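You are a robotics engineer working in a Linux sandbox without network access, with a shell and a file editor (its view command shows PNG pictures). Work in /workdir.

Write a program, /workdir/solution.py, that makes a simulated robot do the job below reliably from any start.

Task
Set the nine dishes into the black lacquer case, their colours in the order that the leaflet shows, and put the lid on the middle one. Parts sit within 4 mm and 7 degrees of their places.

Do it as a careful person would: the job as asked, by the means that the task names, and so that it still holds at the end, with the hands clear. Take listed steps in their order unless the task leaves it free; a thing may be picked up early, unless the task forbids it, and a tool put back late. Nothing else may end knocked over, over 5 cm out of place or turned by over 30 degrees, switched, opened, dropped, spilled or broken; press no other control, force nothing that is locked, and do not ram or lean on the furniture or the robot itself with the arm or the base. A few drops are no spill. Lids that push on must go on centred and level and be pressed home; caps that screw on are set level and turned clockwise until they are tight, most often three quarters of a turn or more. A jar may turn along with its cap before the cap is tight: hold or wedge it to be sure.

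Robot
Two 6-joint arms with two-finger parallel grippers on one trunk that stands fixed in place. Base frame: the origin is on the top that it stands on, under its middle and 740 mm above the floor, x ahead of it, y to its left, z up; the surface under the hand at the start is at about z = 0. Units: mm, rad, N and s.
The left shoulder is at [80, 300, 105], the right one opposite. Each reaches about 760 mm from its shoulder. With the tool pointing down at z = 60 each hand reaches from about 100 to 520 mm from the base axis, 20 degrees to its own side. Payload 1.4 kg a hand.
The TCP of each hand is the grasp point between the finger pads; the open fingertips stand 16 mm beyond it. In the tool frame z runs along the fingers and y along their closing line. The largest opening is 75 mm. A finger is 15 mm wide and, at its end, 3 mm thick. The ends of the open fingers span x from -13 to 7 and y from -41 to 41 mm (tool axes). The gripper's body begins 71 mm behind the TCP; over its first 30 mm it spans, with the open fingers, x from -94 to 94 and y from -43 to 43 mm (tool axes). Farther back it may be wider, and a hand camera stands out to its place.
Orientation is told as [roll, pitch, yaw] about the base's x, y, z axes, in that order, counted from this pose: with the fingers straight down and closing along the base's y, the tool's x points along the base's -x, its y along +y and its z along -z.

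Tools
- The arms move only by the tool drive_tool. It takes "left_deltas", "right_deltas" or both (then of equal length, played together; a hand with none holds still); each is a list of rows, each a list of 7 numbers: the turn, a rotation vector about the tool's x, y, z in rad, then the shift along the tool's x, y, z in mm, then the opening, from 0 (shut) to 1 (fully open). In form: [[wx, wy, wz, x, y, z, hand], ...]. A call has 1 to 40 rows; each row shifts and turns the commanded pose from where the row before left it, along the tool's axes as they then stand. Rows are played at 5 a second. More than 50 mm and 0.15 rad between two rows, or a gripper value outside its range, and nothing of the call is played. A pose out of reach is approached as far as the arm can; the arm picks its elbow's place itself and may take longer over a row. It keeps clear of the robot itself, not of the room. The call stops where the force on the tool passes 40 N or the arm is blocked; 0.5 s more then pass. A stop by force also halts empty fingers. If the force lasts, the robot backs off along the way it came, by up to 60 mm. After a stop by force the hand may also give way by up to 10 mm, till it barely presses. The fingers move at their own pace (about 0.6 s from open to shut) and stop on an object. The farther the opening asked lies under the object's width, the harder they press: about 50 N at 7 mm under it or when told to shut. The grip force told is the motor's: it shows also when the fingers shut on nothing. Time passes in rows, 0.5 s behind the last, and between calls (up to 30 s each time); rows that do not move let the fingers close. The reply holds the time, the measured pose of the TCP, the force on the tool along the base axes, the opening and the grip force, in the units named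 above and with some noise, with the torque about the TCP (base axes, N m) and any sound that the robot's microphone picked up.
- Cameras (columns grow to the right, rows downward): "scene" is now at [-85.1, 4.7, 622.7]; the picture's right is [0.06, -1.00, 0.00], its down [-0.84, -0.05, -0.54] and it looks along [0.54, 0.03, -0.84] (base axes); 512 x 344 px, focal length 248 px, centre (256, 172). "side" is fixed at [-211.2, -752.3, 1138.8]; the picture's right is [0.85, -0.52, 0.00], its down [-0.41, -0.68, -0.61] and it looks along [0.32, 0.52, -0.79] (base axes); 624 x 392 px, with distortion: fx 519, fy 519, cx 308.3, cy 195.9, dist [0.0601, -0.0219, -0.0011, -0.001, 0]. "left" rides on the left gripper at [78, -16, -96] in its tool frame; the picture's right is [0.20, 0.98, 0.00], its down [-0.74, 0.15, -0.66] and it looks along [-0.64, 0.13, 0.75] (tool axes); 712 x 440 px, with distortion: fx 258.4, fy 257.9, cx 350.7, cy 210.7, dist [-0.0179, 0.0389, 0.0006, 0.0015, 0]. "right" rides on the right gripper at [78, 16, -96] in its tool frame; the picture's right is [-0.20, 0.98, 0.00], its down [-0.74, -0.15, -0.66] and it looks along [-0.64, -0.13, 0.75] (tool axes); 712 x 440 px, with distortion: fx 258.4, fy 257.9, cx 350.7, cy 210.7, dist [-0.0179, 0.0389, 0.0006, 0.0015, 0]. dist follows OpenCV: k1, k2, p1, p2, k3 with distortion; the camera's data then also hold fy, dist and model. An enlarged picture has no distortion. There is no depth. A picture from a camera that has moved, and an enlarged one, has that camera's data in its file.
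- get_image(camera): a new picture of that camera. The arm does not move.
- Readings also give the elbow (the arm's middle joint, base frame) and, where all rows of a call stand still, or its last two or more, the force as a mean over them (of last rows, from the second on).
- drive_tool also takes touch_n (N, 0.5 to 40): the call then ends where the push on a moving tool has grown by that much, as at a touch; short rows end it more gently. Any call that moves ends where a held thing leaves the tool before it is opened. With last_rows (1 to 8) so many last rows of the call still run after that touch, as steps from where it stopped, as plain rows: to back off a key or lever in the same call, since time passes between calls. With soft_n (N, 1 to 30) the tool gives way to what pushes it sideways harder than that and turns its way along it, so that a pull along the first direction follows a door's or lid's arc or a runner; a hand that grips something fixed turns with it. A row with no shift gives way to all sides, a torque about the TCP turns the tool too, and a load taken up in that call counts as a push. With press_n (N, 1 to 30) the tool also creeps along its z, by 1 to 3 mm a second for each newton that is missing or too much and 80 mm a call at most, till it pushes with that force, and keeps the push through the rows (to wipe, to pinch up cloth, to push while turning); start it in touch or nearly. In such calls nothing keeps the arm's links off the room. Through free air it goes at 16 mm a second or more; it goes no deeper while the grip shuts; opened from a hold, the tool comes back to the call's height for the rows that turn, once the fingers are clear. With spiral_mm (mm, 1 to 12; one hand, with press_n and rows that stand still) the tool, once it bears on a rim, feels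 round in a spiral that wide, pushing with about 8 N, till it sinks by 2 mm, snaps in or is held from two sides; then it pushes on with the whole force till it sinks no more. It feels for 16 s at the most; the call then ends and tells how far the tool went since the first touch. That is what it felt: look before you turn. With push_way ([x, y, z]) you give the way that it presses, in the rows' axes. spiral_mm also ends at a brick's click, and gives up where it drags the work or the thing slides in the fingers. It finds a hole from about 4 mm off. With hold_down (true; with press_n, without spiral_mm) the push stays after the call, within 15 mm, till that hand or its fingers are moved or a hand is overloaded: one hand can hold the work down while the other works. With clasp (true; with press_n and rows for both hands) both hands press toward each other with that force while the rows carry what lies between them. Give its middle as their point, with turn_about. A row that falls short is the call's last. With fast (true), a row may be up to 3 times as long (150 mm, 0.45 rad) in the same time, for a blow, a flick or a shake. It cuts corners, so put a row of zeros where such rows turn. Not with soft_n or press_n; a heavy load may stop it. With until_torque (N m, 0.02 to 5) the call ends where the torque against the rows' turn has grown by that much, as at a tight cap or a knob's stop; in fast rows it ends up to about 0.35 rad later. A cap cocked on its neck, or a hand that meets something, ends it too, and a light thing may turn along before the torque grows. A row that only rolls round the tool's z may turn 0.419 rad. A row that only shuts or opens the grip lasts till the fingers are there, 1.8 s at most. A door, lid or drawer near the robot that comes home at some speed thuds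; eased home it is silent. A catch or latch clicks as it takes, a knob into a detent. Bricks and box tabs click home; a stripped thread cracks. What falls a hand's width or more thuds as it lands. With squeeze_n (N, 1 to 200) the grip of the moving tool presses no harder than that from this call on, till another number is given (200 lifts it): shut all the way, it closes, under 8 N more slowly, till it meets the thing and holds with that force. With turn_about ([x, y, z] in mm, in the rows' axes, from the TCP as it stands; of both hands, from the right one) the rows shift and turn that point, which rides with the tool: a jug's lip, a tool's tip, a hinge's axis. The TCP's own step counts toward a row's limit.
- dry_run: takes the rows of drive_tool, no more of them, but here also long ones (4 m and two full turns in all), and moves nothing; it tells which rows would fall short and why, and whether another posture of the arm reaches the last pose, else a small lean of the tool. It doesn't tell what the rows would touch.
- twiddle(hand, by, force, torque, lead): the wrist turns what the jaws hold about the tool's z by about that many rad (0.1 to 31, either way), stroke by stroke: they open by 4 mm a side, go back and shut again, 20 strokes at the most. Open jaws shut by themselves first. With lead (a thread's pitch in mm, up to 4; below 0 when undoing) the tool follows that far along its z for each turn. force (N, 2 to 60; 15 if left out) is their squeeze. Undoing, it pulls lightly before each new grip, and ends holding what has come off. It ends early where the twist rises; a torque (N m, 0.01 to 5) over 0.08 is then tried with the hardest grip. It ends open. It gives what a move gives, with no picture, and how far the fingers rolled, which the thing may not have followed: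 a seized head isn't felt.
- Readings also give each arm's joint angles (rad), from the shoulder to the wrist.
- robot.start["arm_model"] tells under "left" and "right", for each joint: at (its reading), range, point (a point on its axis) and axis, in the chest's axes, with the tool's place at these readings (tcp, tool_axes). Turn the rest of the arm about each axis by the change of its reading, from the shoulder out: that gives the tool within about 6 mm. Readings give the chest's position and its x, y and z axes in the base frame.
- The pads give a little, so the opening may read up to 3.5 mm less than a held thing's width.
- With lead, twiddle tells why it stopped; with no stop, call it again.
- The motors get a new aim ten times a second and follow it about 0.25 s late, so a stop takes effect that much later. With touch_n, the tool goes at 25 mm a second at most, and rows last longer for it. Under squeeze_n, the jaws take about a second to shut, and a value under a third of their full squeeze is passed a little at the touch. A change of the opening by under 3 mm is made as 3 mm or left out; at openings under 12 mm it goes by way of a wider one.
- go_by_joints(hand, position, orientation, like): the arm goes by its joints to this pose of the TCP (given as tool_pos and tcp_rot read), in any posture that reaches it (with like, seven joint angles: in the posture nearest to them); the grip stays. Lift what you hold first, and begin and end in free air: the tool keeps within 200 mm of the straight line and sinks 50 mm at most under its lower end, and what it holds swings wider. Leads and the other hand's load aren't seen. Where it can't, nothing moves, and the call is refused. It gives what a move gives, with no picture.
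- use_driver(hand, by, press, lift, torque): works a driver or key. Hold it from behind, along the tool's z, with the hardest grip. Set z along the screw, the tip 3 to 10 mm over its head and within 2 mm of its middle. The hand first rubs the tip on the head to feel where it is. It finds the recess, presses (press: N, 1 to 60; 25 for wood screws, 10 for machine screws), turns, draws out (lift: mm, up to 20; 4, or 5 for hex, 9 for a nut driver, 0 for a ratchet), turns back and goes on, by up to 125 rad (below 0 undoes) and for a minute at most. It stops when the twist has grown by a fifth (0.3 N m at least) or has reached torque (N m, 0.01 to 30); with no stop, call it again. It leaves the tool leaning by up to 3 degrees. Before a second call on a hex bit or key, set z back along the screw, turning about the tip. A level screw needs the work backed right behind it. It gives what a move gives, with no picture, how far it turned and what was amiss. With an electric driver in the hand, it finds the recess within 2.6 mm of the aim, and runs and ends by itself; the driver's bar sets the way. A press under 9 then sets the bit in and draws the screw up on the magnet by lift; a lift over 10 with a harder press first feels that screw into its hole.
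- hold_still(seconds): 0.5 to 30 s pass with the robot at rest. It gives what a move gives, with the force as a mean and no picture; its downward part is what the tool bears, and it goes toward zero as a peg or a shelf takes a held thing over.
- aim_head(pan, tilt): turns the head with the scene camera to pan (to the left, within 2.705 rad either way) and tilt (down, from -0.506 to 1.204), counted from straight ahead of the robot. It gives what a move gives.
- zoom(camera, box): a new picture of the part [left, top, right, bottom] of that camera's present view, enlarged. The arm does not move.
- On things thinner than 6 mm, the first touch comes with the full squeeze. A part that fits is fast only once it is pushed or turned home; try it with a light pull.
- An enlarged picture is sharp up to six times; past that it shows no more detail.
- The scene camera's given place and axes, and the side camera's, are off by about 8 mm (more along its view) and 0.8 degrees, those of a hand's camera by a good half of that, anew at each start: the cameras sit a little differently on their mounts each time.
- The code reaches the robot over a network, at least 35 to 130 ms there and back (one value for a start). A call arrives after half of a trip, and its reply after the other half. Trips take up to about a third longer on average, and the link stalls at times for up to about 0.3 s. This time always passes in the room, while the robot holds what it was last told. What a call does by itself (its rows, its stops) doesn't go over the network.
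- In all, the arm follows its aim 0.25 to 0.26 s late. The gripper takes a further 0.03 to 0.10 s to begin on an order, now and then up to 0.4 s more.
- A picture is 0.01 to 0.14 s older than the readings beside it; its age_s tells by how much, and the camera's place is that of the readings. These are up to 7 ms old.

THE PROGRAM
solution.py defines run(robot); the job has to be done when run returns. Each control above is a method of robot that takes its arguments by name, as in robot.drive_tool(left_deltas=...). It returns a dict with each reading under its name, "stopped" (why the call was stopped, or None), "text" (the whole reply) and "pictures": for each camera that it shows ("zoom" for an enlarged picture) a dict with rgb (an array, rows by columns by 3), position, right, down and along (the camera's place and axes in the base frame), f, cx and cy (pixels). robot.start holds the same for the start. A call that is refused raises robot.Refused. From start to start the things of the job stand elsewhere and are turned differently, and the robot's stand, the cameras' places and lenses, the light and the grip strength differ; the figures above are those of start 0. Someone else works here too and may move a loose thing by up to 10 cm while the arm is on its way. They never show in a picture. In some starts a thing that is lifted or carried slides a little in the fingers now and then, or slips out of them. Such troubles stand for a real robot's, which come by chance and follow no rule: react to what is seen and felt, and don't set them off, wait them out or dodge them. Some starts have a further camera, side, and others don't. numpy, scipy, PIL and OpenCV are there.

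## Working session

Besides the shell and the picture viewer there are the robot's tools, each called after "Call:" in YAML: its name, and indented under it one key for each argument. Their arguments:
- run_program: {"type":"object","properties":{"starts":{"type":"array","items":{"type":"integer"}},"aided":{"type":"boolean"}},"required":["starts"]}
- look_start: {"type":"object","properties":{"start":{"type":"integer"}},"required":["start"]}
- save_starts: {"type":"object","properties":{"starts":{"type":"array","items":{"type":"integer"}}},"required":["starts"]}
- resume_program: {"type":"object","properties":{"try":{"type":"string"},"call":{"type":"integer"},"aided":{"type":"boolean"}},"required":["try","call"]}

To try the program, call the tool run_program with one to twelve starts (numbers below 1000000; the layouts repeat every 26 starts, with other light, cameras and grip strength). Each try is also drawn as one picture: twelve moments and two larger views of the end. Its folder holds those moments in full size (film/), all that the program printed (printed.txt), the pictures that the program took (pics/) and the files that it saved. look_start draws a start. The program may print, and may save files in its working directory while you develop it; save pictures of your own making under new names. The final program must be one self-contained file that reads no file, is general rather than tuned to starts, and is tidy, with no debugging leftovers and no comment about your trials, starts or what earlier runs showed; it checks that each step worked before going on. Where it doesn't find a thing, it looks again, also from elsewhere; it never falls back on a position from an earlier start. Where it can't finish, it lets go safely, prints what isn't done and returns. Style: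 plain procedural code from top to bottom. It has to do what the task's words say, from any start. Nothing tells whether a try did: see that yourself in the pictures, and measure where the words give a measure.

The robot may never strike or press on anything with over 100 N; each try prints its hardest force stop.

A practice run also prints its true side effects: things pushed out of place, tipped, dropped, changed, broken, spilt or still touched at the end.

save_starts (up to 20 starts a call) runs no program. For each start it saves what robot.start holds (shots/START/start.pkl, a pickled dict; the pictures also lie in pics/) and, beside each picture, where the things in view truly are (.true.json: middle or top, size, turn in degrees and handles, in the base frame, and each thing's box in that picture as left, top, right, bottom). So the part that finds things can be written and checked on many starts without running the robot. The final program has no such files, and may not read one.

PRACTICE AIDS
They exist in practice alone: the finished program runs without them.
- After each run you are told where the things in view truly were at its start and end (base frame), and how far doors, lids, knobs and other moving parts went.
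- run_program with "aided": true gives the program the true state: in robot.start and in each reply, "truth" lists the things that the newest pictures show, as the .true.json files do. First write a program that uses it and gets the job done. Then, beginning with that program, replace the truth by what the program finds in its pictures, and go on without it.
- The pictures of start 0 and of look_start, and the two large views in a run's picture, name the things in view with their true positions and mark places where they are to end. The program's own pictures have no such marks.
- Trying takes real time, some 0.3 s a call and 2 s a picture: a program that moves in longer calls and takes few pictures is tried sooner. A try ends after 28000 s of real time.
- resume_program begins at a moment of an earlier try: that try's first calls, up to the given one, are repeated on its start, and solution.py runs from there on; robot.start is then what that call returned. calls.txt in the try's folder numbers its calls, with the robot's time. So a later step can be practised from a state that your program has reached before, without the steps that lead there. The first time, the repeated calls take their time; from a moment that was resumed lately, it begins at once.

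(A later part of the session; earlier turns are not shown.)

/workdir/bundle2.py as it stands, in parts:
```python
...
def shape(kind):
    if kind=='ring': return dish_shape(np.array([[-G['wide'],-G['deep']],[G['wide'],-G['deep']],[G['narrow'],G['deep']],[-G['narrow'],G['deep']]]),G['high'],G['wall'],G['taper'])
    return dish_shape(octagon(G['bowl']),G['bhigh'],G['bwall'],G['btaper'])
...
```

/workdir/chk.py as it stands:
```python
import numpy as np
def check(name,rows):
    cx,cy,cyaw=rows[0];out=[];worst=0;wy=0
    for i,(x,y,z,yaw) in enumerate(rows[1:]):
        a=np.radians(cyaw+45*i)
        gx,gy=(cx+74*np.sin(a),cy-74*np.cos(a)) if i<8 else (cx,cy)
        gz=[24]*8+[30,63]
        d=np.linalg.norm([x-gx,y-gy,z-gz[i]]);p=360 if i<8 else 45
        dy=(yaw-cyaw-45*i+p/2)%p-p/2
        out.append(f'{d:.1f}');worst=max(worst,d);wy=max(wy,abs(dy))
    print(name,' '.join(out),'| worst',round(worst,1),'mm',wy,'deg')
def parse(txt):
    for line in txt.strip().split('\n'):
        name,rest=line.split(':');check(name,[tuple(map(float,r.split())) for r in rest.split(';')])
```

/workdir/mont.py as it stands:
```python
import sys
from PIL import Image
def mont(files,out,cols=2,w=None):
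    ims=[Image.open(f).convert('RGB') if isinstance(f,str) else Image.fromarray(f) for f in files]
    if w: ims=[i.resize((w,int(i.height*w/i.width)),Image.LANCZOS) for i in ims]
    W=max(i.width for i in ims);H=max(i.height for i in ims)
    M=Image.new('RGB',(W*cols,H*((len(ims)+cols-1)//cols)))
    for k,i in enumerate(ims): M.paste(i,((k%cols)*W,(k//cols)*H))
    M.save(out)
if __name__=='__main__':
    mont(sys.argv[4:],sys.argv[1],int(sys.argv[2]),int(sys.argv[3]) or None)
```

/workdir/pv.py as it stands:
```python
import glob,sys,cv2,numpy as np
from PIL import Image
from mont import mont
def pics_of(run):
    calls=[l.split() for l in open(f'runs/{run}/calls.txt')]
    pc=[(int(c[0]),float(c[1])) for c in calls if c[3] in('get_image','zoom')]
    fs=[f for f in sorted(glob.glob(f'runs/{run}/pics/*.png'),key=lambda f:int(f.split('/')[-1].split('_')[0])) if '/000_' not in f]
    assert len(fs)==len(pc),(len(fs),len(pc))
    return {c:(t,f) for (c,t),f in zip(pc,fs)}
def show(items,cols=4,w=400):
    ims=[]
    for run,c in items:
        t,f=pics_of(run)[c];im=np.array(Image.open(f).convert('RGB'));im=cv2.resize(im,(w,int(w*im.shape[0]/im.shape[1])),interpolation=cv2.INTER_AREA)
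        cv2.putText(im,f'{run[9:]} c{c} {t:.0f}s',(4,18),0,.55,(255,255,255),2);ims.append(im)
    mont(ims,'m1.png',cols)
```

Call:
run_program:
  starts: [208,210,211,214,216,217,219,220,222,223,225,226]
  aided: false

```text
start 208: the program ran to its end; ended at 743 s after 409 calls; force stops 0; side effects: none; picture: runs/023_start208/film.png
truly, at the start (base frame, mm): lacquer case middle [315.0, -4.0, 9.0], turned -89.0 degrees; carrot dish middle [227.0, -177.0, 26.0], turned -175.0 degrees; cucumber dish middle [269.0, 200.0, 26.0], turned 56.0 degrees; egg yolk dish middle [232.0, 486.0, 23.0], turned -45.0 degrees; beef dish middle [281.0, -310.0, 26.0], turned 86.0 degrees; egg white dish middle [380.0, -317.0, 26.0], turned 177.0 degrees; pepper dish middle [271.0, 310.0, 26.0], turned 99.0 degrees; mushroom dish middle [240.0, -456.0, 26.0], turned 180.0 degrees; radish dish middle [381.0, 398.0, 26.0], turned -142.0 degrees; wheat wrap dish middle [381.0, 227.0, 32.0], turned -76.0 degrees; inlaid lid middle [386.0, -219.0, 24.0], turned -102.0 degrees; dish board middle [328.0, -310.0, 4.0], turned -90.0 degrees; dish board middle [318.0, 313.0, 4.0], turned -86.0 degrees; nine dishes leaflet middle [619.0, 37.0, 133.0], turned -86.0 degrees
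truly, at the end (base frame, mm): lacquer case middle [315.0, -4.0, 9.0], turned -89.0 degrees; carrot dish middle [241.0, -5.0, 24.0], turned -89.0 degrees; cucumber dish middle [264.0, -58.0, 24.0], turned -44.0 degrees; egg yolk dish middle [318.0, -78.0, 24.0], turned 1.0 degrees; beef dish middle [368.0, -55.0, 24.0], turned 46.0 degrees; egg white dish middle [390.0, -3.0, 24.0], turned 91.0 degrees; pepper dish middle [366.0, 49.0, 24.0], turned 137.0 degrees; mushroom dish middle [316.0, 70.0, 24.0], turned -179.0 degrees; radish dish middle [263.0, 48.0, 24.0], turned -133.0 degrees; wheat wrap dish middle [317.0, -2.0, 30.0], turned -134.0 degrees; inlaid lid middle [317.0, -3.0, 63.0], turned -89.0 degrees
Done: the nine dishes are in the case and the lid is on the middle one.

start 210: the program ran to its end; ended at 815 s after 415 calls; force stops 0; side effects: none; picture: runs/023_start210/film.png
truly, at the start (base frame, mm): lacquer case middle [360.0, 23.0, 9.0], turned -93.0 degrees; carrot dish middle [268.0, -185.0, 26.0], turned -96.0 degrees; cucumber dish middle [265.0, 205.0, 26.0], turned -83.0 degrees; egg yolk dish middle [200.0, 431.0, 24.0], turned -157.0 degrees; beef dish middle [268.0, -295.0, 26.0], turned 86.0 degrees; egg white dish middle [386.0, -338.0, 26.0], turned -106.0 degrees; pepper dish middle [268.0, 315.0, 26.0], turned 94.0 degrees; mushroom dish middle [247.0, -467.0, 24.0], turned -153.0 degrees; radish dish middle [412.0, 433.0, 26.0], turned -135.0 degrees; wheat wrap dish middle [390.0, 281.0, 32.0], turned 141.0 degrees; inlaid lid middle [373.0, -205.0, 24.0], turned -102.0 degrees; dish board middle [315.0, 314.0, 4.0], turned -91.0 degrees; dish board middle [315.0, -295.0, 4.0], turned -90.0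 degrees; nine dishes leaflet middle [599.0, 50.0, 133.0], turned -93.0 degrees
truly, at the end (base frame, mm): lacquer case middle [360.0, 23.0, 9.0], turned -93.0 degrees; carrot dish middle [286.0, 27.0, 24.0], turned -92.0 degrees; cucumber dish middle [306.0, -25.0, 24.0], turned -48.0 degrees; egg yolk dish middle [358.0, -51.0, 24.0], turned -3.0 degrees; beef dish middle [411.0, -31.0, 24.0], turned 43.0 degrees; egg white dish middle [434.0, 19.0, 24.0], turned 87.0 degrees; pepper dish middle [416.0, 71.0, 24.0], turned 133.0 degrees; mushroom dish middle [365.0, 96.0, 24.0], turned 178.0 degrees; radish dish middle [310.0, 78.0, 24.0], turned -137.0 degrees; wheat wrap dish middle [361.0, 24.0, 30.0], turned 87.0 degrees; inlaid lid middle [360.0, 24.0, 63.0], turned -48.0 degrees
Done: the nine dishes are in the case and the lid is on the middle one.

start 211: the program ran to its end; ended at 1168 s after 665 calls; force stops 0; side effects: none; picture: runs/023_start211/film.png
truly, at the start (base frame, mm): lacquer case middle [269.0, 8.0, 9.0], turned -90.0 degrees; carrot dish middle [218.0, -185.0, 26.0], turned -96.0 degrees; cucumber dish middle [220.0, 202.0, 26.0], turned -85.0 degrees; egg yolk dish middle [191.0, 487.0, 24.0], turned 166.0 degrees; beef dish middle [218.0, -295.0, 26.0], turned 86.0 degrees; egg white dish middle [337.0, -333.0, 26.0], turned 107.0 degrees; pepper dish middle [225.0, 312.0, 26.0], turned 92.0 degrees; mushroom dish middle [197.0, -442.0, 26.0], turned 83.0 degrees; radish dish middle [379.0, 385.0, 26.0], turned -48.0 degrees; wheat wrap dish middle [338.0, 200.0, 32.0], turned -171.0 degrees; inlaid lid middle [323.0, -205.0, 24.0], turned -102.0 degrees; dish board middle [272.0, 310.0, 4.0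], turned -93.0 degrees; dish board middle [265.0, -295.0, 4.0], turned -90.0 degrees; nine dishes leaflet middle [524.0, 35.0, 133.0], turned -95.0 degrees
truly, at the end (base frame, mm): lacquer case middle [269.0, 8.0, 9.0], turned -90.0 degrees; carrot dish middle [195.0, 6.0, 24.0], turned -90.0 degrees; cucumber dish middle [219.0, -45.0, 24.0], turned -45.0 degrees; egg yolk dish middle [269.0, -67.0, 24.0], turned 0.0 degrees; beef dish middle [323.0, -44.0, 24.0], turned 45.0 degrees; egg white dish middle [344.0, 9.0, 24.0], turned 90.0 degrees; pepper dish middle [322.0, 60.0, 24.0], turned 136.0 degrees; mushroom dish middle [271.0, 81.0, 24.0], turned -179.0 degrees; radish dish middle [217.0, 61.0, 24.0], turned -135.0 degrees; wheat wrap dish middle [268.0, 8.0, 30.0], turned 136.0 degrees; inlaid lid middle [268.0, 8.0, 63.0], turned -135.0 degrees
Done: the nine dishes are in the case and the lid is on the middle one.

start 214: the program ran to its end; ended at 772 s after 412 calls; force stops 0; side effects: none; picture: runs/023_start214/film.png
truly, at the start (base frame, mm): lacquer case middle [264.0, 57.0, 9.0], turned -98.0 degrees; carrot dish middle [154.0, -144.0, 26.0], turned -121.0 degrees; cucumber dish middle [231.0, 267.0, 26.0], turned -83.0 degrees; egg yolk dish middle [270.0, 525.0, 26.0], turned 4.0 degrees; beef dish middle [224.0, -259.0, 26.0], turned 90.0 degrees; egg white dish middle [326.0, -301.0, 26.0], turned 104.0 degrees; pepper dish middle [234.0, 377.0, 26.0], turned 94.0 degrees; mushroom dish middle [227.0, -354.0, 26.0], turned -163.0 degrees; radish dish middle [334.0, 425.0, 26.0], turned 84.0 degrees; wheat wrap dish middle [336.0, 284.0, 32.0], turned -81.0 degrees; inlaid lid middle [322.0,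 -161.0, 24.0], turned -98.0 degrees; nine dishes leaflet middle [518.0, 172.0, 133.0], turned -93.0 degrees; dish board middle [271.0, -255.0, 4.0], turned -86.0 degrees; dish board middle [281.0, 376.0, 4.0], turned -91.0 degrees
truly, at the end (base frame, mm): lacquer case middle [264.0, 57.0, 9.0], turned -98.0 degrees; carrot dish middle [190.0, 64.0, 24.0], turned -98.0 degrees; cucumber dish middle [206.0, 12.0, 24.0], turned -53.0 degrees; egg yolk dish middle [255.0, -16.0, 24.0], turned -8.0 degrees; beef dish middle [309.0, -3.0, 24.0], turned 38.0 degrees; egg white dish middle [338.0, 47.0, 24.0], turned 82.0 degrees; pepper dish middle [324.0, 101.0, 24.0], turned 128.0 degrees; mushroom dish middle [274.0, 130.0, 24.0], turned 172.0 degrees; radish dish middle [219.0, 115.0, 24.0], turned -142.0 degrees; wheat wrap dish middle [264.0, 57.0, 30.0], turned -97.0 degrees; inlaid lid middle [263.0, 57.0, 63.0], turned -52.0 degrees; dish board middle [281.0, 376.0, 4.0], turned -91.0 degrees
Done: the nine dishes are in the case and the lid is on the middle one.

start 216: the program ran to its end; ended at 886 s after 470 calls; force stops 0; side effects: none; picture: runs/023_start216/film.png
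truly, at the start (base frame, mm): lacquer case middle [292.0, 21.0, 9.0], turned -89.0 degrees; carrot dish middle [187.0, -162.0, 26.0], turned 92.0 degrees; cucumber dish middle [218.0, 205.0, 26.0], turned -82.0 degrees; egg yolk dish middle [140.0, 465.0, 23.0], turned 108.0 degrees; beef dish middle [223.0, -298.0, 26.0], turned 91.0 degrees; egg white dish middle [326.0, -340.0, 26.0], turned 105.0 degrees; pepper dish middle [241.0, 325.0, 26.0], turned 168.0 degrees; mushroom dish middle [275.0, -449.0, 26.0], turned 158.0 degrees; radish dish middle [310.0, 492.0, 23.0], turned -55.0 degrees; wheat wrap dish middle [345.0, 223.0, 32.0], turned 177.0 degrees; inlaid lid middle [334.0, -212.0, 24.0], turned -75.0 degrees; dish board middle [270.0, -294.0, 4.0], turned -85.0 degrees; dish board middle [265.0, 315.0, 4.0], turned -90.0 degrees; nine dishes leaflet middle [552.0, -39.0, 133.0], turned -94.0 degrees
truly, at the end (base frame, mm): lacquer case middle [292.0, 21.0, 9.0], turned -89.0 degrees; carrot dish middle [218.0, 20.0, 24.0], turned -89.0 degrees; cucumber dish middle [240.0, -32.0, 24.0], turned -44.0 degrees; egg yolk dish middle [294.0, -53.0, 24.0], turned 1.0 degrees; beef dish middle [345.0, -30.0, 24.0], turned 46.0 degrees; egg white dish middle [366.0, 22.0, 24.0], turned 91.0 degrees; pepper dish middle [344.0, 74.0, 24.0], turned 136.0 degrees; mushroom dish middle [291.0, 95.0, 24.0], turned -178.0 degrees; radish dish middle [238.0, 72.0, 24.0], turned -134.0 degrees; wheat wrap dish middle [293.0, 21.0, 30.0], turned 136.0 degrees; inlaid lid middle [294.0, 20.0, 63.0], turned -44.0 degrees
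Done: the nine dishes are in the case and the lid is on the middle one.

start 217: the program ran to its end; ended at 866 s after 452 calls; force stops 0; side effects: none; picture: runs/023_start217/film.png
truly, at the start (base frame, mm): lacquer case middle [377.0, 21.0, 9.0], turned -89.0 degrees; carrot dish middle [229.0, -201.0, 26.0], turned 1.0 degrees; cucumber dish middle [291.0, 204.0, 26.0], turned -81.0 degrees; egg yolk dish middle [292.0, 476.0, 26.0], turned -14.0 degrees; beef dish middle [268.0, -295.0, 26.0], turned 86.0 degrees; egg white dish middle [375.0, -363.0, 26.0], turned -23.0 degrees; pepper dish middle [290.0, 314.0, 26.0], turned 96.0 degrees; mushroom dish middle [208.0, -405.0, 26.0], turned 96.0 degrees; radish dish middle [426.0, 458.0, 26.0], turned 81.0 degrees; wheat wrap dish middle [391.0, 199.0, 32.0], turned -170.0 degrees; inlaid lid middle [373.0, -205.0, 24.0], turned -102.0 degrees; dish board middle [337.0, 315.0, 4.0], turned -89.0 degrees; dish board middle [315.0, -295.0, 4.0], turned -90.0 degrees; nine dishes leaflet middle [619.0, 58.0, 133.0], turned -90.0 degrees
truly, at the end (base frame, mm): lacquer case middle [377.0, 21.0, 9.0], turned -89.0 degrees; carrot dish middle [304.0, 20.0, 24.0], turned -89.0 degrees; cucumber dish middle [325.0, -31.0, 24.0], turned -45.0 degrees; egg yolk dish middle [377.0, -53.0, 24.0], turned 0.0 degrees; beef dish middle [431.0, -30.0, 24.0], turned 46.0 degrees; egg white dish middle [450.0, 23.0, 24.0], turned 91.0 degrees; pepper dish middle [428.0, 75.0, 24.0], turned 137.0 degrees; mushroom dish middle [377.0, 94.0, 24.0], turned -179.0 degrees; radish dish middle [325.0, 74.0, 24.0], turned -134.0 degrees; wheat wrap dish middle [378.0, 20.0, 30.0], turned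 -179.0 degrees; inlaid lid middle [378.0, 21.0, 63.0], turned -90.0 degrees
Done: the nine dishes are in the case and the lid is on the middle one.

start 219: the program ran to its end; ended at 797 s after 431 calls; force stops 0; side effects: none; picture: runs/023_start219/film.png
truly, at the start (base frame, mm): lacquer case middle [352.0, 17.0, 9.0], turned -90.0 degrees; carrot dish middle [272.0, -181.0, 26.0], turned 174.0 degrees; cucumber dish middle [375.0, 318.0, 26.0], turned 14.0 degrees; egg yolk dish middle [209.0, 476.0, 26.0], turned 33.0 degrees; beef dish middle [287.0, -290.0, 26.0], turned 83.0 degrees; egg white dish middle [381.0, -319.0, 26.0], turned -87.0 degrees; pepper dish middle [259.0, 325.0, 26.0], turned 94.0 degrees; mushroom dish middle [226.0, -464.0, 23.0], turned -122.0 degrees; radish dish middle [355.0, 432.0, 26.0], turned -67.0 degrees; wheat wrap dish middle [387.0, 199.0, 32.0], turned 29.0 degrees; inlaid lid middle [397.0, -206.0, 24.0], turned -105.0 degrees; dish board middle [334.0, -292.0, 4.0], turned -93.0 degrees; dish board middle [306.0, 324.0, 4.0], turned -91.0 degrees; nine dishes leaflet middle [619.0, -27.0, 133.0], turned -91.0 degrees
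truly, at the end (base frame, mm): lacquer case middle [352.0, 17.0, 9.0], turned -90.0 degrees; carrot dish middle [278.0, 18.0, 24.0], turned -91.0 degrees; cucumber dish middle [299.0, -35.0, 24.0], turned -46.0 degrees; egg yolk dish middle [352.0, -56.0, 24.0], turned -1.0 degrees; beef dish middle [405.0, -35.0, 24.0], turned 45.0 degrees; egg white dish middle [426.0, 16.0, 24.0], turned 89.0 degrees; pepper dish middle [405.0, 69.0, 24.0], turned 135.0 degrees; mushroom dish middle [351.0, 91.0, 24.0], turned 180.0 degrees; radish dish middle [300.0, 70.0, 24.0], turned -135.0 degrees; wheat wrap dish middle [352.0, 19.0, 30.0], turned 0.0 degrees; inlaid lid middle [351.0, 19.0, 63.0], turned -91.0 degrees
Done: the nine dishes are in the case and the lid is on the middle one.

start 220: the program ran to its end; ended at 763 s after 396 calls; force stops 0; side effects: none; picture: runs/023_start220/film.png
truly, at the start (base frame, mm): lacquer case middle [333.0, 42.0, 9.0], turned -92.0 degrees; carrot dish middle [223.0, -171.0, 26.0], turned 104.0 degrees; cucumber dish middle [277.0, 236.0, 26.0], turned -80.0 degrees; egg yolk dish middle [206.0, 449.0, 25.0], turned -28.0 degrees; beef dish middle [276.0, -310.0, 26.0], turned 85.0 degrees; egg white dish middle [373.0, -343.0, 26.0], turned -38.0 degrees; pepper dish middle [273.0, 346.0, 26.0], turned 97.0 degrees; mushroom dish middle [220.0, -439.0, 26.0], turned 84.0 degrees; radish dish middle [315.0, 470.0, 26.0], turned 100.0 degrees; wheat wrap dish middle [378.0, 301.0, 32.0], turned -68.0 degrees; inlaid lid middle [382.0, -222.0, 24.0], turned -103.0 degrees; dish board middle [323.0, -311.0, 4.0], turned -91.0 degrees; dish board middle [320.0, 348.0, 4.0], turned -88.0 degrees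; nine dishes leaflet middle [600.0, 58.0, 133.0], turned -90.0 degrees
truly, at the end (base frame, mm): lacquer case middle [333.0, 42.0, 9.0], turned -92.0 degrees; carrot dish middle [261.0, 45.0, 24.0], turned -91.0 degrees; cucumber dish middle [279.0, -7.0, 24.0], turned -47.0 degrees; egg yolk dish middle [331.0, -31.0, 24.0], turned -2.0 degrees; beef dish middle [384.0, -12.0, 24.0], turned 43.0 degrees; egg white dish middle [407.0, 40.0, 24.0], turned 88.0 degrees; pepper dish middle [386.0, 94.0, 24.0], turned 134.0 degrees; mushroom dish middle [336.0, 116.0, 24.0], turned 178.0 degrees; radish dish middle [283.0, 96.0, 24.0], turned -136.0 degrees; wheat wrap dish middle [334.0, 43.0, 30.0], turned -92.0 degrees; inlaid lid middle [334.0, 42.0, 63.0], turned -47.0 degrees
Done: the nine dishes are in the case and the lid is on the middle one.

start 222: the program ran to its end; ended at 741 s after 387 calls; force stops 0; side effects: none; picture: runs/023_start222/film.png
truly, at the start (base frame, mm): lacquer case middle [348.0, 8.0, 9.0], turned -91.0 degrees; carrot dish middle [253.0, -168.0, 26.0], turned 128.0 degrees; cucumber dish middle [268.0, 205.0, 26.0], turned -82.0 degrees; egg yolk dish middle [243.0, 462.0, 26.0], turned 131.0 degrees; beef dish middle [262.0, -340.0, 26.0], turned 105.0 degrees; egg white dish middle [392.0, -357.0, 26.0], turned 45.0 degrees; pepper dish middle [268.0, 315.0, 26.0], turned 95.0 degrees; mushroom dish middle [221.0, -461.0, 25.0], turned 8.0 degrees; radish dish middle [399.0, 369.0, 26.0], turned -176.0 degrees; wheat wrap dish middle [392.0, 195.0, 32.0], turned -44.0 degrees; inlaid lid middle [374.0, -209.0, 24.0], turned -104.0 degrees; dish board middle [315.0, 315.0, 4.0], turned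 -90.0 degrees; dish board middle [313.0, -297.0, 4.0], turned -92.0 degrees; nine dishes leaflet middle [585.0, -28.0, 133.0], turned -86.0 degrees
truly, at the end (base frame, mm): lacquer case middle [348.0, 8.0, 9.0], turned -91.0 degrees; carrot dish middle [276.0, 11.0, 24.0], turned -91.0 degrees; cucumber dish middle [295.0, -42.0, 24.0], turned -46.0 degrees; egg yolk dish middle [348.0, -65.0, 24.0], turned -1.0 degrees; beef dish middle [399.0, -45.0, 24.0], turned 44.0 degrees; egg white dish middle [422.0, 7.0, 24.0], turned 89.0 degrees; pepper dish middle [402.0, 59.0, 24.0], turned 134.0 degrees; mushroom dish middle [352.0, 82.0, 24.0], turned 179.0 degrees; radish dish middle [298.0, 62.0, 24.0], turned -136.0 degrees; wheat wrap dish middle [348.0, 9.0, 30.0], turned -47.0 degrees; inlaid lid middle [348.0, 9.0, 63.0], turned -92.0 degrees
Done: the nine dishes are in the case and the lid is on the middle one.

start 223: the program ran to its end; ended at 957 s after 515 calls; force stops 0; side effects: none; picture: runs/023_start223/film.png
truly, at the start (base frame, mm): lacquer case middle [270.0, -42.0, 9.0], turned -94.0 degrees; carrot dish middle [230.0, -232.0, 26.0], turned -100.0 degrees; cucumber dish middle [215.0, 156.0, 26.0], turned -88.0 degrees; egg yolk dish middle [213.0, 375.0, 26.0], turned 161.0 degrees; beef dish middle [223.0, -342.0, 26.0], turned 82.0 degrees; egg white dish middle [349.0, -413.0, 26.0], turned -93.0 degrees; pepper dish middle [226.0, 266.0, 26.0], turned 89.0 degrees; mushroom dish middle [157.0, -478.0, 26.0], turned 117.0 degrees; radish dish middle [376.0, 352.0, 26.0], turned -30.0 degrees; wheat wrap dish middle [337.0, 167.0, 32.0], turned 123.0 degrees; inlaid lid middle [334.0, -259.0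, 24.0], turned -106.0 degrees; dish board middle [273.0, 261.0, 4.0], turned -96.0 degrees; dish board middle [269.0, -345.0, 4.0], turned -94.0 degrees; nine dishes leaflet middle [535.0, -13.0, 133.0], turned -90.0 degrees
truly, at the end (base frame, mm): lacquer case middle [270.0, -42.0, 9.0], turned -94.0 degrees; carrot dish middle [196.0, -36.0, 24.0], turned -93.0 degrees; cucumber dish middle [214.0, -89.0, 24.0], turned -49.0 degrees; egg yolk dish middle [264.0, -115.0, 24.0], turned -4.0 degrees; beef dish middle [318.0, -97.0, 24.0], turned 41.0 degrees; egg white dish middle [344.0, -47.0, 24.0], turned 86.0 degrees; pepper dish middle [325.0, 6.0, 24.0], turned 132.0 degrees; mushroom dish middle [276.0, 32.0, 24.0], turned 176.0 degrees; radish dish middle [222.0, 14.0, 24.0], turned -140.0 degrees; wheat wrap dish middle [271.0, -41.0, 30.0], turned 130.0 degrees; inlaid lid middle [270.0, -42.0, 63.0], turned -50.0 degrees; dish board middle [269.0, -345.0, 4.0], turned -94.0 degrees
Done: the nine dishes are in the case and the lid is on the middle one.

start 225: the program ran to its end; ended at 862 s after 476 calls; force stops 0; side effects: none; picture: runs/023_start225/film.png
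truly, at the start (base frame, mm): lacquer case middle [324.0, 76.0, 9.0], turned -85.0 degrees; carrot dish middle [195.0, -111.0, 23.0], turned 138.0 degrees; cucumber dish middle [267.0, 261.0, 26.0], turned 99.0 degrees; egg yolk dish middle [293.0, 496.0, 26.0], turned -102.0 degrees; beef dish middle [275.0, -276.0, 26.0], turned 88.0 degrees; egg white dish middle [367.0, -295.0, 26.0], turned 100.0 degrees; pepper dish middle [285.0, 386.0, 26.0], turned 91.0 degrees; mushroom dish middle [268.0, -403.0, 26.0], turned 86.0 degrees; radish dish middle [393.0, 449.0, 26.0], turned 40.0 degrees; wheat wrap dish middle [383.0, 288.0, 32.0], turned -84.0 degrees; inlaid lid middle [373.0, -155.0, 24.0], turned -102.0 degrees; dish board middle [315.0, -245.0, 4.0], turned -90.0 degrees; dish board middle [332.0, 382.0, 4.0], turned -94.0 degrees; nine dishes leaflet middle [564.0, 131.0, 133.0], turned -91.0 degrees
truly, at the end (base frame, mm): lacquer case middle [324.0, 77.0, 9.0], turned -85.0 degrees; carrot dish middle [250.0, 71.0, 24.0], turned -85.0 degrees; cucumber dish middle [277.0, 21.0, 24.0], turned -41.0 degrees; egg yolk dish middle [330.0, 3.0, 24.0], turned 4.0 degrees; beef dish middle [381.0, 29.0, 24.0], turned 50.0 degrees; egg white dish middle [398.0, 85.0, 24.0], turned 95.0 degrees; pepper dish middle [372.0, 133.0, 24.0], turned 140.0 degrees; mushroom dish middle [317.0, 150.0, 24.0], turned -175.0 degrees; radish dish middle [268.0, 124.0, 24.0], turned -130.0 degrees; wheat wrap dish middle [324.0, 77.0, 30.0], turned -130.0 degrees; inlaid lid middle [324.0, 77.0, 63.0], turned -86.0 degrees
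Done: the nine dishes are in the case and the lid is on the middle one.

start 226: the program ran to its end; ended at 1116 s after 611 calls; force stops 0; side effects: none; picture: runs/023_start226/film.png
truly, at the start (base frame, mm): lacquer case middle [330.0, 68.0, 9.0], turned -93.0 degrees; carrot dish middle [242.0, -108.0, 26.0], turned 97.0 degrees; cucumber dish middle [271.0, 257.0, 26.0], turned -83.0 degrees; egg yolk dish middle [257.0, 539.0, 24.0], turned 23.0 degrees; beef dish middle [268.0, -245.0, 26.0], turned 86.0 degrees; egg white dish middle [367.0, -295.0, 26.0], turned 100.0 degrees; pepper dish middle [265.0, 400.0, 26.0], turned 130.0 degrees; mushroom dish middle [353.0, -418.0, 23.0], turned -179.0 degrees; radish dish middle [430.0, 422.0, 25.0], turned 48.0 degrees; wheat wrap dish middle [374.0, 292.0, 32.0], turned 76.0 degrees; inlaid lid middle [373.0, -155.0, 24.0], turned -102.0 degrees; dish board middle [315.0, -245.0, 4.0], turned -90.0 degrees; dish board middle [319.0, 366.0, 4.0], turned -91.0 degrees; nine dishes leaflet middle [577.0, 110.0, 133.0], turned -92.0 degrees
truly, at the end (base frame, mm): lacquer case middle [330.0, 68.0, 9.0], turned -93.0 degrees; carrot dish middle [256.0, 71.0, 24.0], turned -93.0 degrees; cucumber dish middle [276.0, 20.0, 24.0], turned -47.0 degrees; egg yolk dish middle [327.0, -6.0, 24.0], turned -3.0 degrees; beef dish middle [380.0, 14.0, 24.0], turned 43.0 degrees; egg white dish middle [404.0, 64.0, 24.0], turned 88.0 degrees; pepper dish middle [385.0, 117.0, 24.0], turned 133.0 degrees; mushroom dish middle [334.0, 142.0, 24.0], turned 178.0 degrees; radish dish middle [281.0, 123.0, 24.0], turned -137.0 degrees; wheat wrap dish middle [330.0, 68.0, 30.0], turned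 42.0 degrees; inlaid lid middle [330.0, 67.0, 63.0], turned -48.0 degrees
Done: the nine dishes are in the case and the lid is on the middle one.
```

```bash
cd /workdir && md5sum solution.py final_v2.py runs/023_start208/solution.py && python3 - <<'E'
from chk import parse
parse('''
208:315 -4 -89;241 -5 24 -89;264 -58 24 -44;318 -78 24 1;368 -55 24 46;390 -3 24 91;366 49 24 137;316 70 24 -179;263 48 24 -133;317 -2 30 -134;317 -3 63 -89
210:360 23 -93;286 27 24 -92;306 -25 24 -48;358 -51 24 -3;411 -31 24 43;434 19 24 87;416 71 24 133;365 96 24 178;310 78 24 -137;361 24 30 87;360 24 63 -48
211:269 8 -90;195 6 24 -90;219 -45 24 -45;269 -67 24 0;323 -44 24 45;344 9 24 90;322 60 24 136;271 81 24 -179;217 61 24 -135;268 8 30 136;268 8 63 -135
214:264 57 -98;190 64 24 -98;206 12 24 -53;255 -16 24 -8;309 -3 24 38;338 47 24 82;324 101 24 128;274 130 24 172;219 115 24 -142;264 57 30 -97;263 57 63 -52
216:292 21 -89;218 20 24 -89;240 -32 24 -44;294 -53 24 1;345 -30 24 46;366 22 24 91;344 74 24 136;291 95 24 -178;238 72 24 -134;293 21 30 136;294 20 63 -44
217:377 21 -89;304 20 24 -89;325 -31 24 -45;377 -53 24 0;431 -30 24 46;450 23 24 91;428 75 24 137;377 94 24 -179;325 74 24 -134;378 20 30 -179;378 21 63 -90
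219:352 17 -90;278 18 24 -91;299 -35 24 -46;352 -56 24 -1;405 -35 24 45;426 16 24 89;405 69 24 135;351 91 24 180;300 70 24 -135;352 19 30 0;351 19 63 -91
220:333 42 -92;261 45 24 -91;279 -7 24 -47;331 -31 24 -2;384 -12 24 43;407 40 24 88;386 94 24 134;336 116 24 178;283 96 24 -136;334 43 30 -92;334 42 63 -47
222:348 8 -91;276 11 24 -91;295 -42 24 -46;348 -65 24 -1;399 -45 24 44;422 7 24 89;402 59 24 134;352 82 24 179;298 62 24 -136;348 9 30 -47;348 9 63 -92
223:270 -42 -94;196 -36 24 -93;214 -89 24 -49;264 -115 24 -4;318 -97 24 41;344 -47 24 86;325 6 24 132;276 32 24 176;222 14 24 -140;271 -41 30 130;270 -42 63 -50
225:324 77 -85;250 71 24 -85;277 21 24 -41;330 3 24 4;381 29 24 50;398 85 24 95;372 133 24 140;317 150 24 -175;268 124 24 -130;324 77 30 -130;324 77 63 -86
226:330 68 -93;256 71 24 -93;276 20 24 -47;327 -6 24 -3;380 14 24 43;404 64 24 88;385 117 24 133;334 142 24 178;281 123 24 -137;330 68 30 42;330 67 63 -48
''')
from pv import *
items=[]
for r in sorted(glob.glob('runs/023_*')):
    run=r[5:];P=pics_of(run)
    g=[int(l.split()[0]) for l in open(r+'/calls.txt') if 'go_by_joints' in l]
    print(run,g)
    for c in g:
        hand=[k for k in P if k<c and ('left' in P[k][1] or 'right' in P[k][1])]
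        items+=[(run,hand[-2]),(run,hand[-1]),(run,min(k for k in P if k>c))]
print(len(items));show(items,6,300)
E
```

```text
75a5427cd4b39a3087fd299e34bfc705  solution.py
75a5427cd4b39a3087fd299e34bfc705  final_v2.py
75a5427cd4b39a3087fd299e34bfc705  runs/023_start208/solution.py
208 0.3 0.9 1.7 0.5 1.1 0.5 2.3 1.4 2.8 2.2 | worst 2.8 mm 1.0 deg
210 0.2 1.8 1.9 1.8 0.2 1.8 1.4 0.5 1.4 1.0 | worst 1.9 mm 1.0 deg
211 2.0 2.4 1.0 1.7 1.4 0.7 2.2 0.7 1.0 1.0 | worst 2.4 mm 1.0 deg
214 3.4 1.2 1.3 1.0 0.8 1.0 0.4 1.2 0.0 1.0 | worst 3.4 mm 1.0 deg
216 0.3 0.6 0.7 0.5 0.3 0.6 0.3 0.9 1.0 2.2 | worst 2.2 mm 1.0 deg
217 1.0 1.4 1.3 0.9 1.2 0.9 1.6 2.0 1.4 1.0 | worst 2.0 mm 1.0 deg
219 1.0 0.7 1.0 0.7 1.0 0.7 1.0 0.7 2.0 2.2 | worst 2.2 mm 1.0 deg
220 2.0 1.5 1.1 0.5 0.6 1.9 0.4 0.5 1.4 1.0 | worst 2.0 mm 1.0 deg
222 2.6 1.4 1.6 0.5 0.3 0.9 2.7 1.6 1.0 1.0 | worst 2.7 mm 1.0 deg
223 0.9 1.6 1.2 1.0 0.2 1.0 0.9 0.6 1.4 0.0 | worst 1.6 mm 1.0 deg
225 0.5 0.9 0.5 0.5 1.6 0.8 0.9 0.9 0.0 0.0 | worst 1.6 mm 1.0 deg
226 0.9 1.8 0.9 1.1 0.2 0.5 0.2 0.5 0.0 1.0 | worst 1.8 mm 1.0 deg
023_start208 []
023_start210 []
023_start211 [64, 129, 301, 498]
023_start214 []
023_start216 []
023_start217 []
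023_start219 []
023_start220 []
023_start222 []
023_start223 []
023_start225 [274]
023_start226 []
15
```

View /workdir/runs/023_start211/film.png

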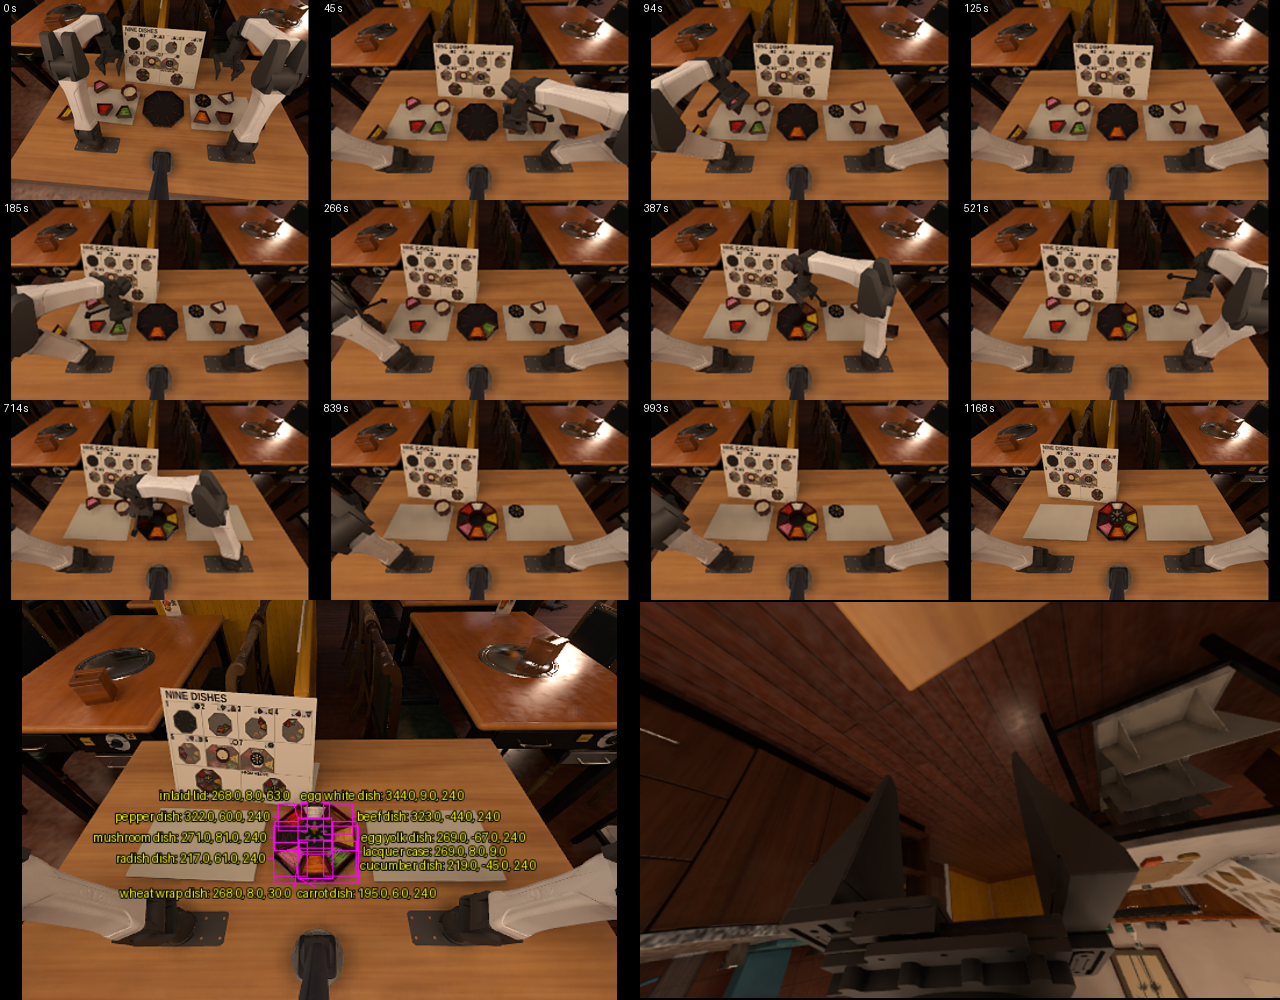

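View /workdir/m1.png

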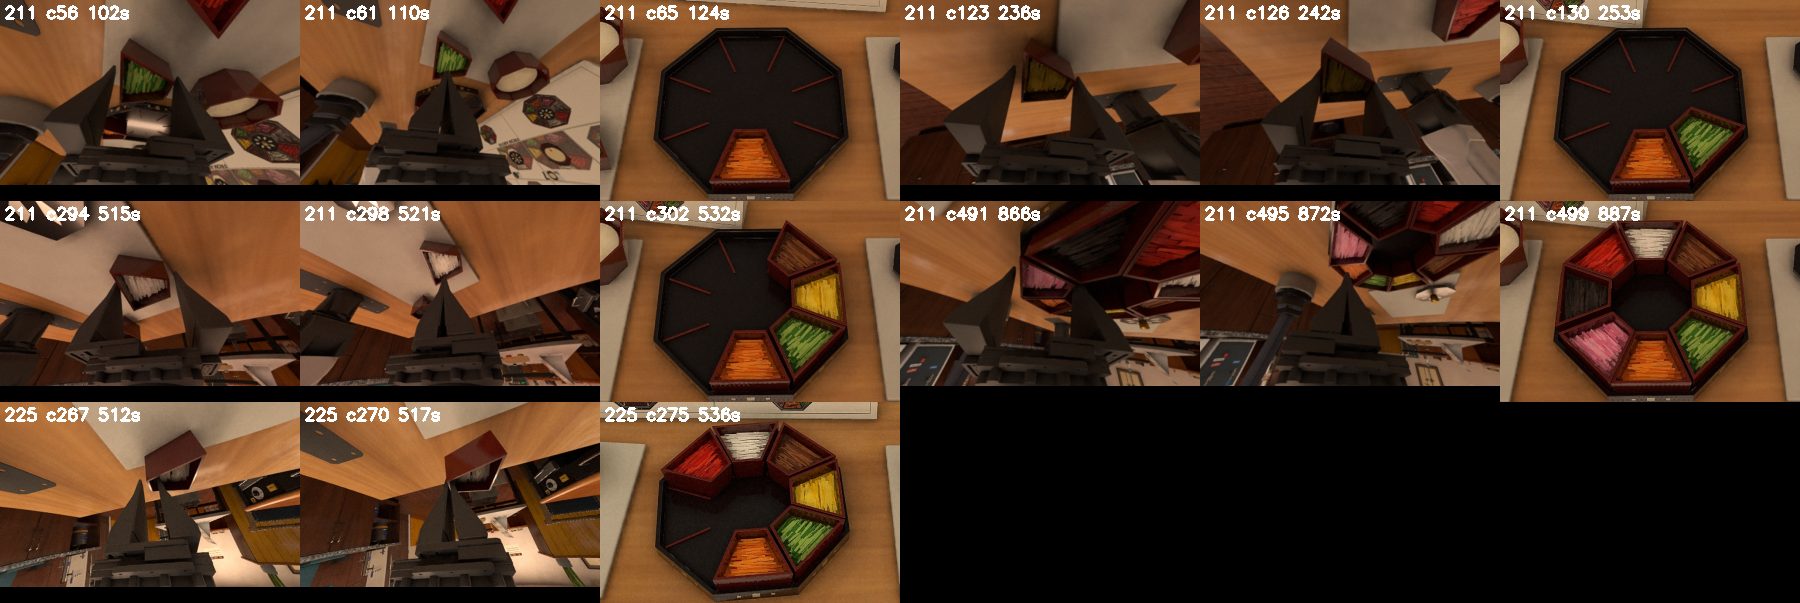

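```bash
cd /workdir && cat > t51.py <<'E'
import sys,glob,numpy as np,cv2
from PIL import Image
for r in sorted(sum([glob.glob(f'runs/{p}_*') for p in sys.argv[1:]],[])):
    fs=sorted(glob.glob(r+'/film/*.png'))
    def mid(f):
        a=np.array(Image.open(f).convert('RGB')).astype(float);h,w=a.shape[:2]
        b=a[int(.2*h):int(.36*h),int(.15*w):int(.85*w)];m=(b[...,2]>.62*b[...,0])&(b[...,2]>90)
        m=cv2.morphologyEx(m.astype(np.uint8),cv2.MORPH_CLOSE,np.ones((25,25)))
        n,l,s,c=cv2.connectedComponentsWithStats(m)
        if n<2: return -1
        k=1+s[1:,4].argmax();return int(s[k,0]+s[k,2]/2)
    xs=[mid(f) for f in fs[1:]]
    if abs(np.median(xs[:3])-xs[-1])>6 or abs(xs[0]-xs[-1])>10: print(r,xs)
E
python3 t51.py 015 016 018 019 020 021 022 023; sed -n '55,110p' runs/023_start211/calls.txt | awk '{printf "%s:%s:%s ",$1,$2,substr($4,1,3)}'
```

```text
runs/020_start172 [144, 180, 169, 180, 177, 167, 180, 180, 180, 180, 180]
runs/023_start211 [210, 210, 210, 143, 143, 143, 143, 143, 143, 143, 142]
55:102.3:dri 56:102.4:get 57:104.6:dri 58:107.2:dri 59:108.6:dri 60:110.0:dri 61:110.1:get 62:118.8:dri 63:123.2:dri 64:124.0:go_ 65:124.0:zoo 66:124.3:zoo 67:125.3:dry 68:125.4:dry 69:134.2:dri 70:141.4:dri 71:141.5:get 72:143.8:dri 73:143.8:get 74:145.1:dri 75:145.2:get 76:146.6:dri 77:146.7:get 78:147.9:dri 79:156.6:dri 80:164.0:dri 81:164.0:zoo 82:164.4:zoo 83:165.3:dry 84:165.4:dry 85:174.3:dri 86:178.7:dri 87:178.8:get 88:181.0:dri 89:181.1:get 90:182.7:dri 91:182.8:get 92:184.9:dri 93:187.7:dri 94:187.8:get 95:193.8:dri 96:193.9:get 97:196.1:dri 98:196.2:get 99:198.7:dri 100:198.8:get 101:199.9:dri 102:200.0:get 103:201.5:dri 104:201.6:get 105:203.3:dri 106:203.4:get 107:204.5:dri 108:206.3:dri 109:208.3:dri 110:208.4:get 
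```

```bash
cd /workdir && md5sum solution.py final_v2.py && wc -l solution.py src/*.py && grep -n "leaflet\|obstacles" solution.py
```

```text
75a5427cd4b39a3087fd299e34bfc705  solution.py
75a5427cd4b39a3087fd299e34bfc705  final_v2.py
  1562 solution.py
    78 src/a_head.py
   158 src/b_shapes.py
   210 src/c_vision.py
    90 src/d_kin.py
   227 src/e_motion.py
   122 src/f_search.py
    99 src/g_plan.py
   204 src/h_handling.py
   201 src/i_survey.py
   173 src/j_main.py
  3124 total
1:"""Set nine dishes into the lacquer case as the leaflet shows, and put the lid on the middle one.
184:    """The leaflet's page, lying in its own x-y plane with its top towards y."""
554:            "held": None, "hold": None, "grip": None, "obstacles": []}
584:    gaps = [(corners @ planes[:, :3].T + planes[:, 3]).max(-1).min(-1) for planes in arm["obstacles"]]
848:    """The pose of the leaflet's page, a pale rectangle that leans back; None if it does not show."""
1275:    view["blocks"].append(world["leaflet"])
1334:def read_leaflet(world):
1335:    """The colours that the leaflet shows round the ring, or None. It also notes the room that the leaflet takes."""
1349:        world["leaflet"] = planes_of(np.r_[corners, corners[:2] + LEAFLET_DEPTH * unit(page[:3, 1] * [1, 1, 0])])
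1364:def in_leaflet_order(dishes, printed):
1382:    keep &= ~hidden(UP * 1000, spots + [60, 0, 5], [world["leaflet"]])
1490:    """Calibrate the cameras, read the leaflet and find the things; gives what is amiss, or None."""
1498:    printed = read_leaflet(world)
1500:        return "the leaflet cannot be read"
1503:        arm["obstacles"] = [world["leaflet"]] + [planes_of(prism(foot, 0, 400)) for foot in feet]
1511:    for index, thing in enumerate(in_leaflet_order(found["ring"], printed) + found["bowl"] + found["lid"]):
```

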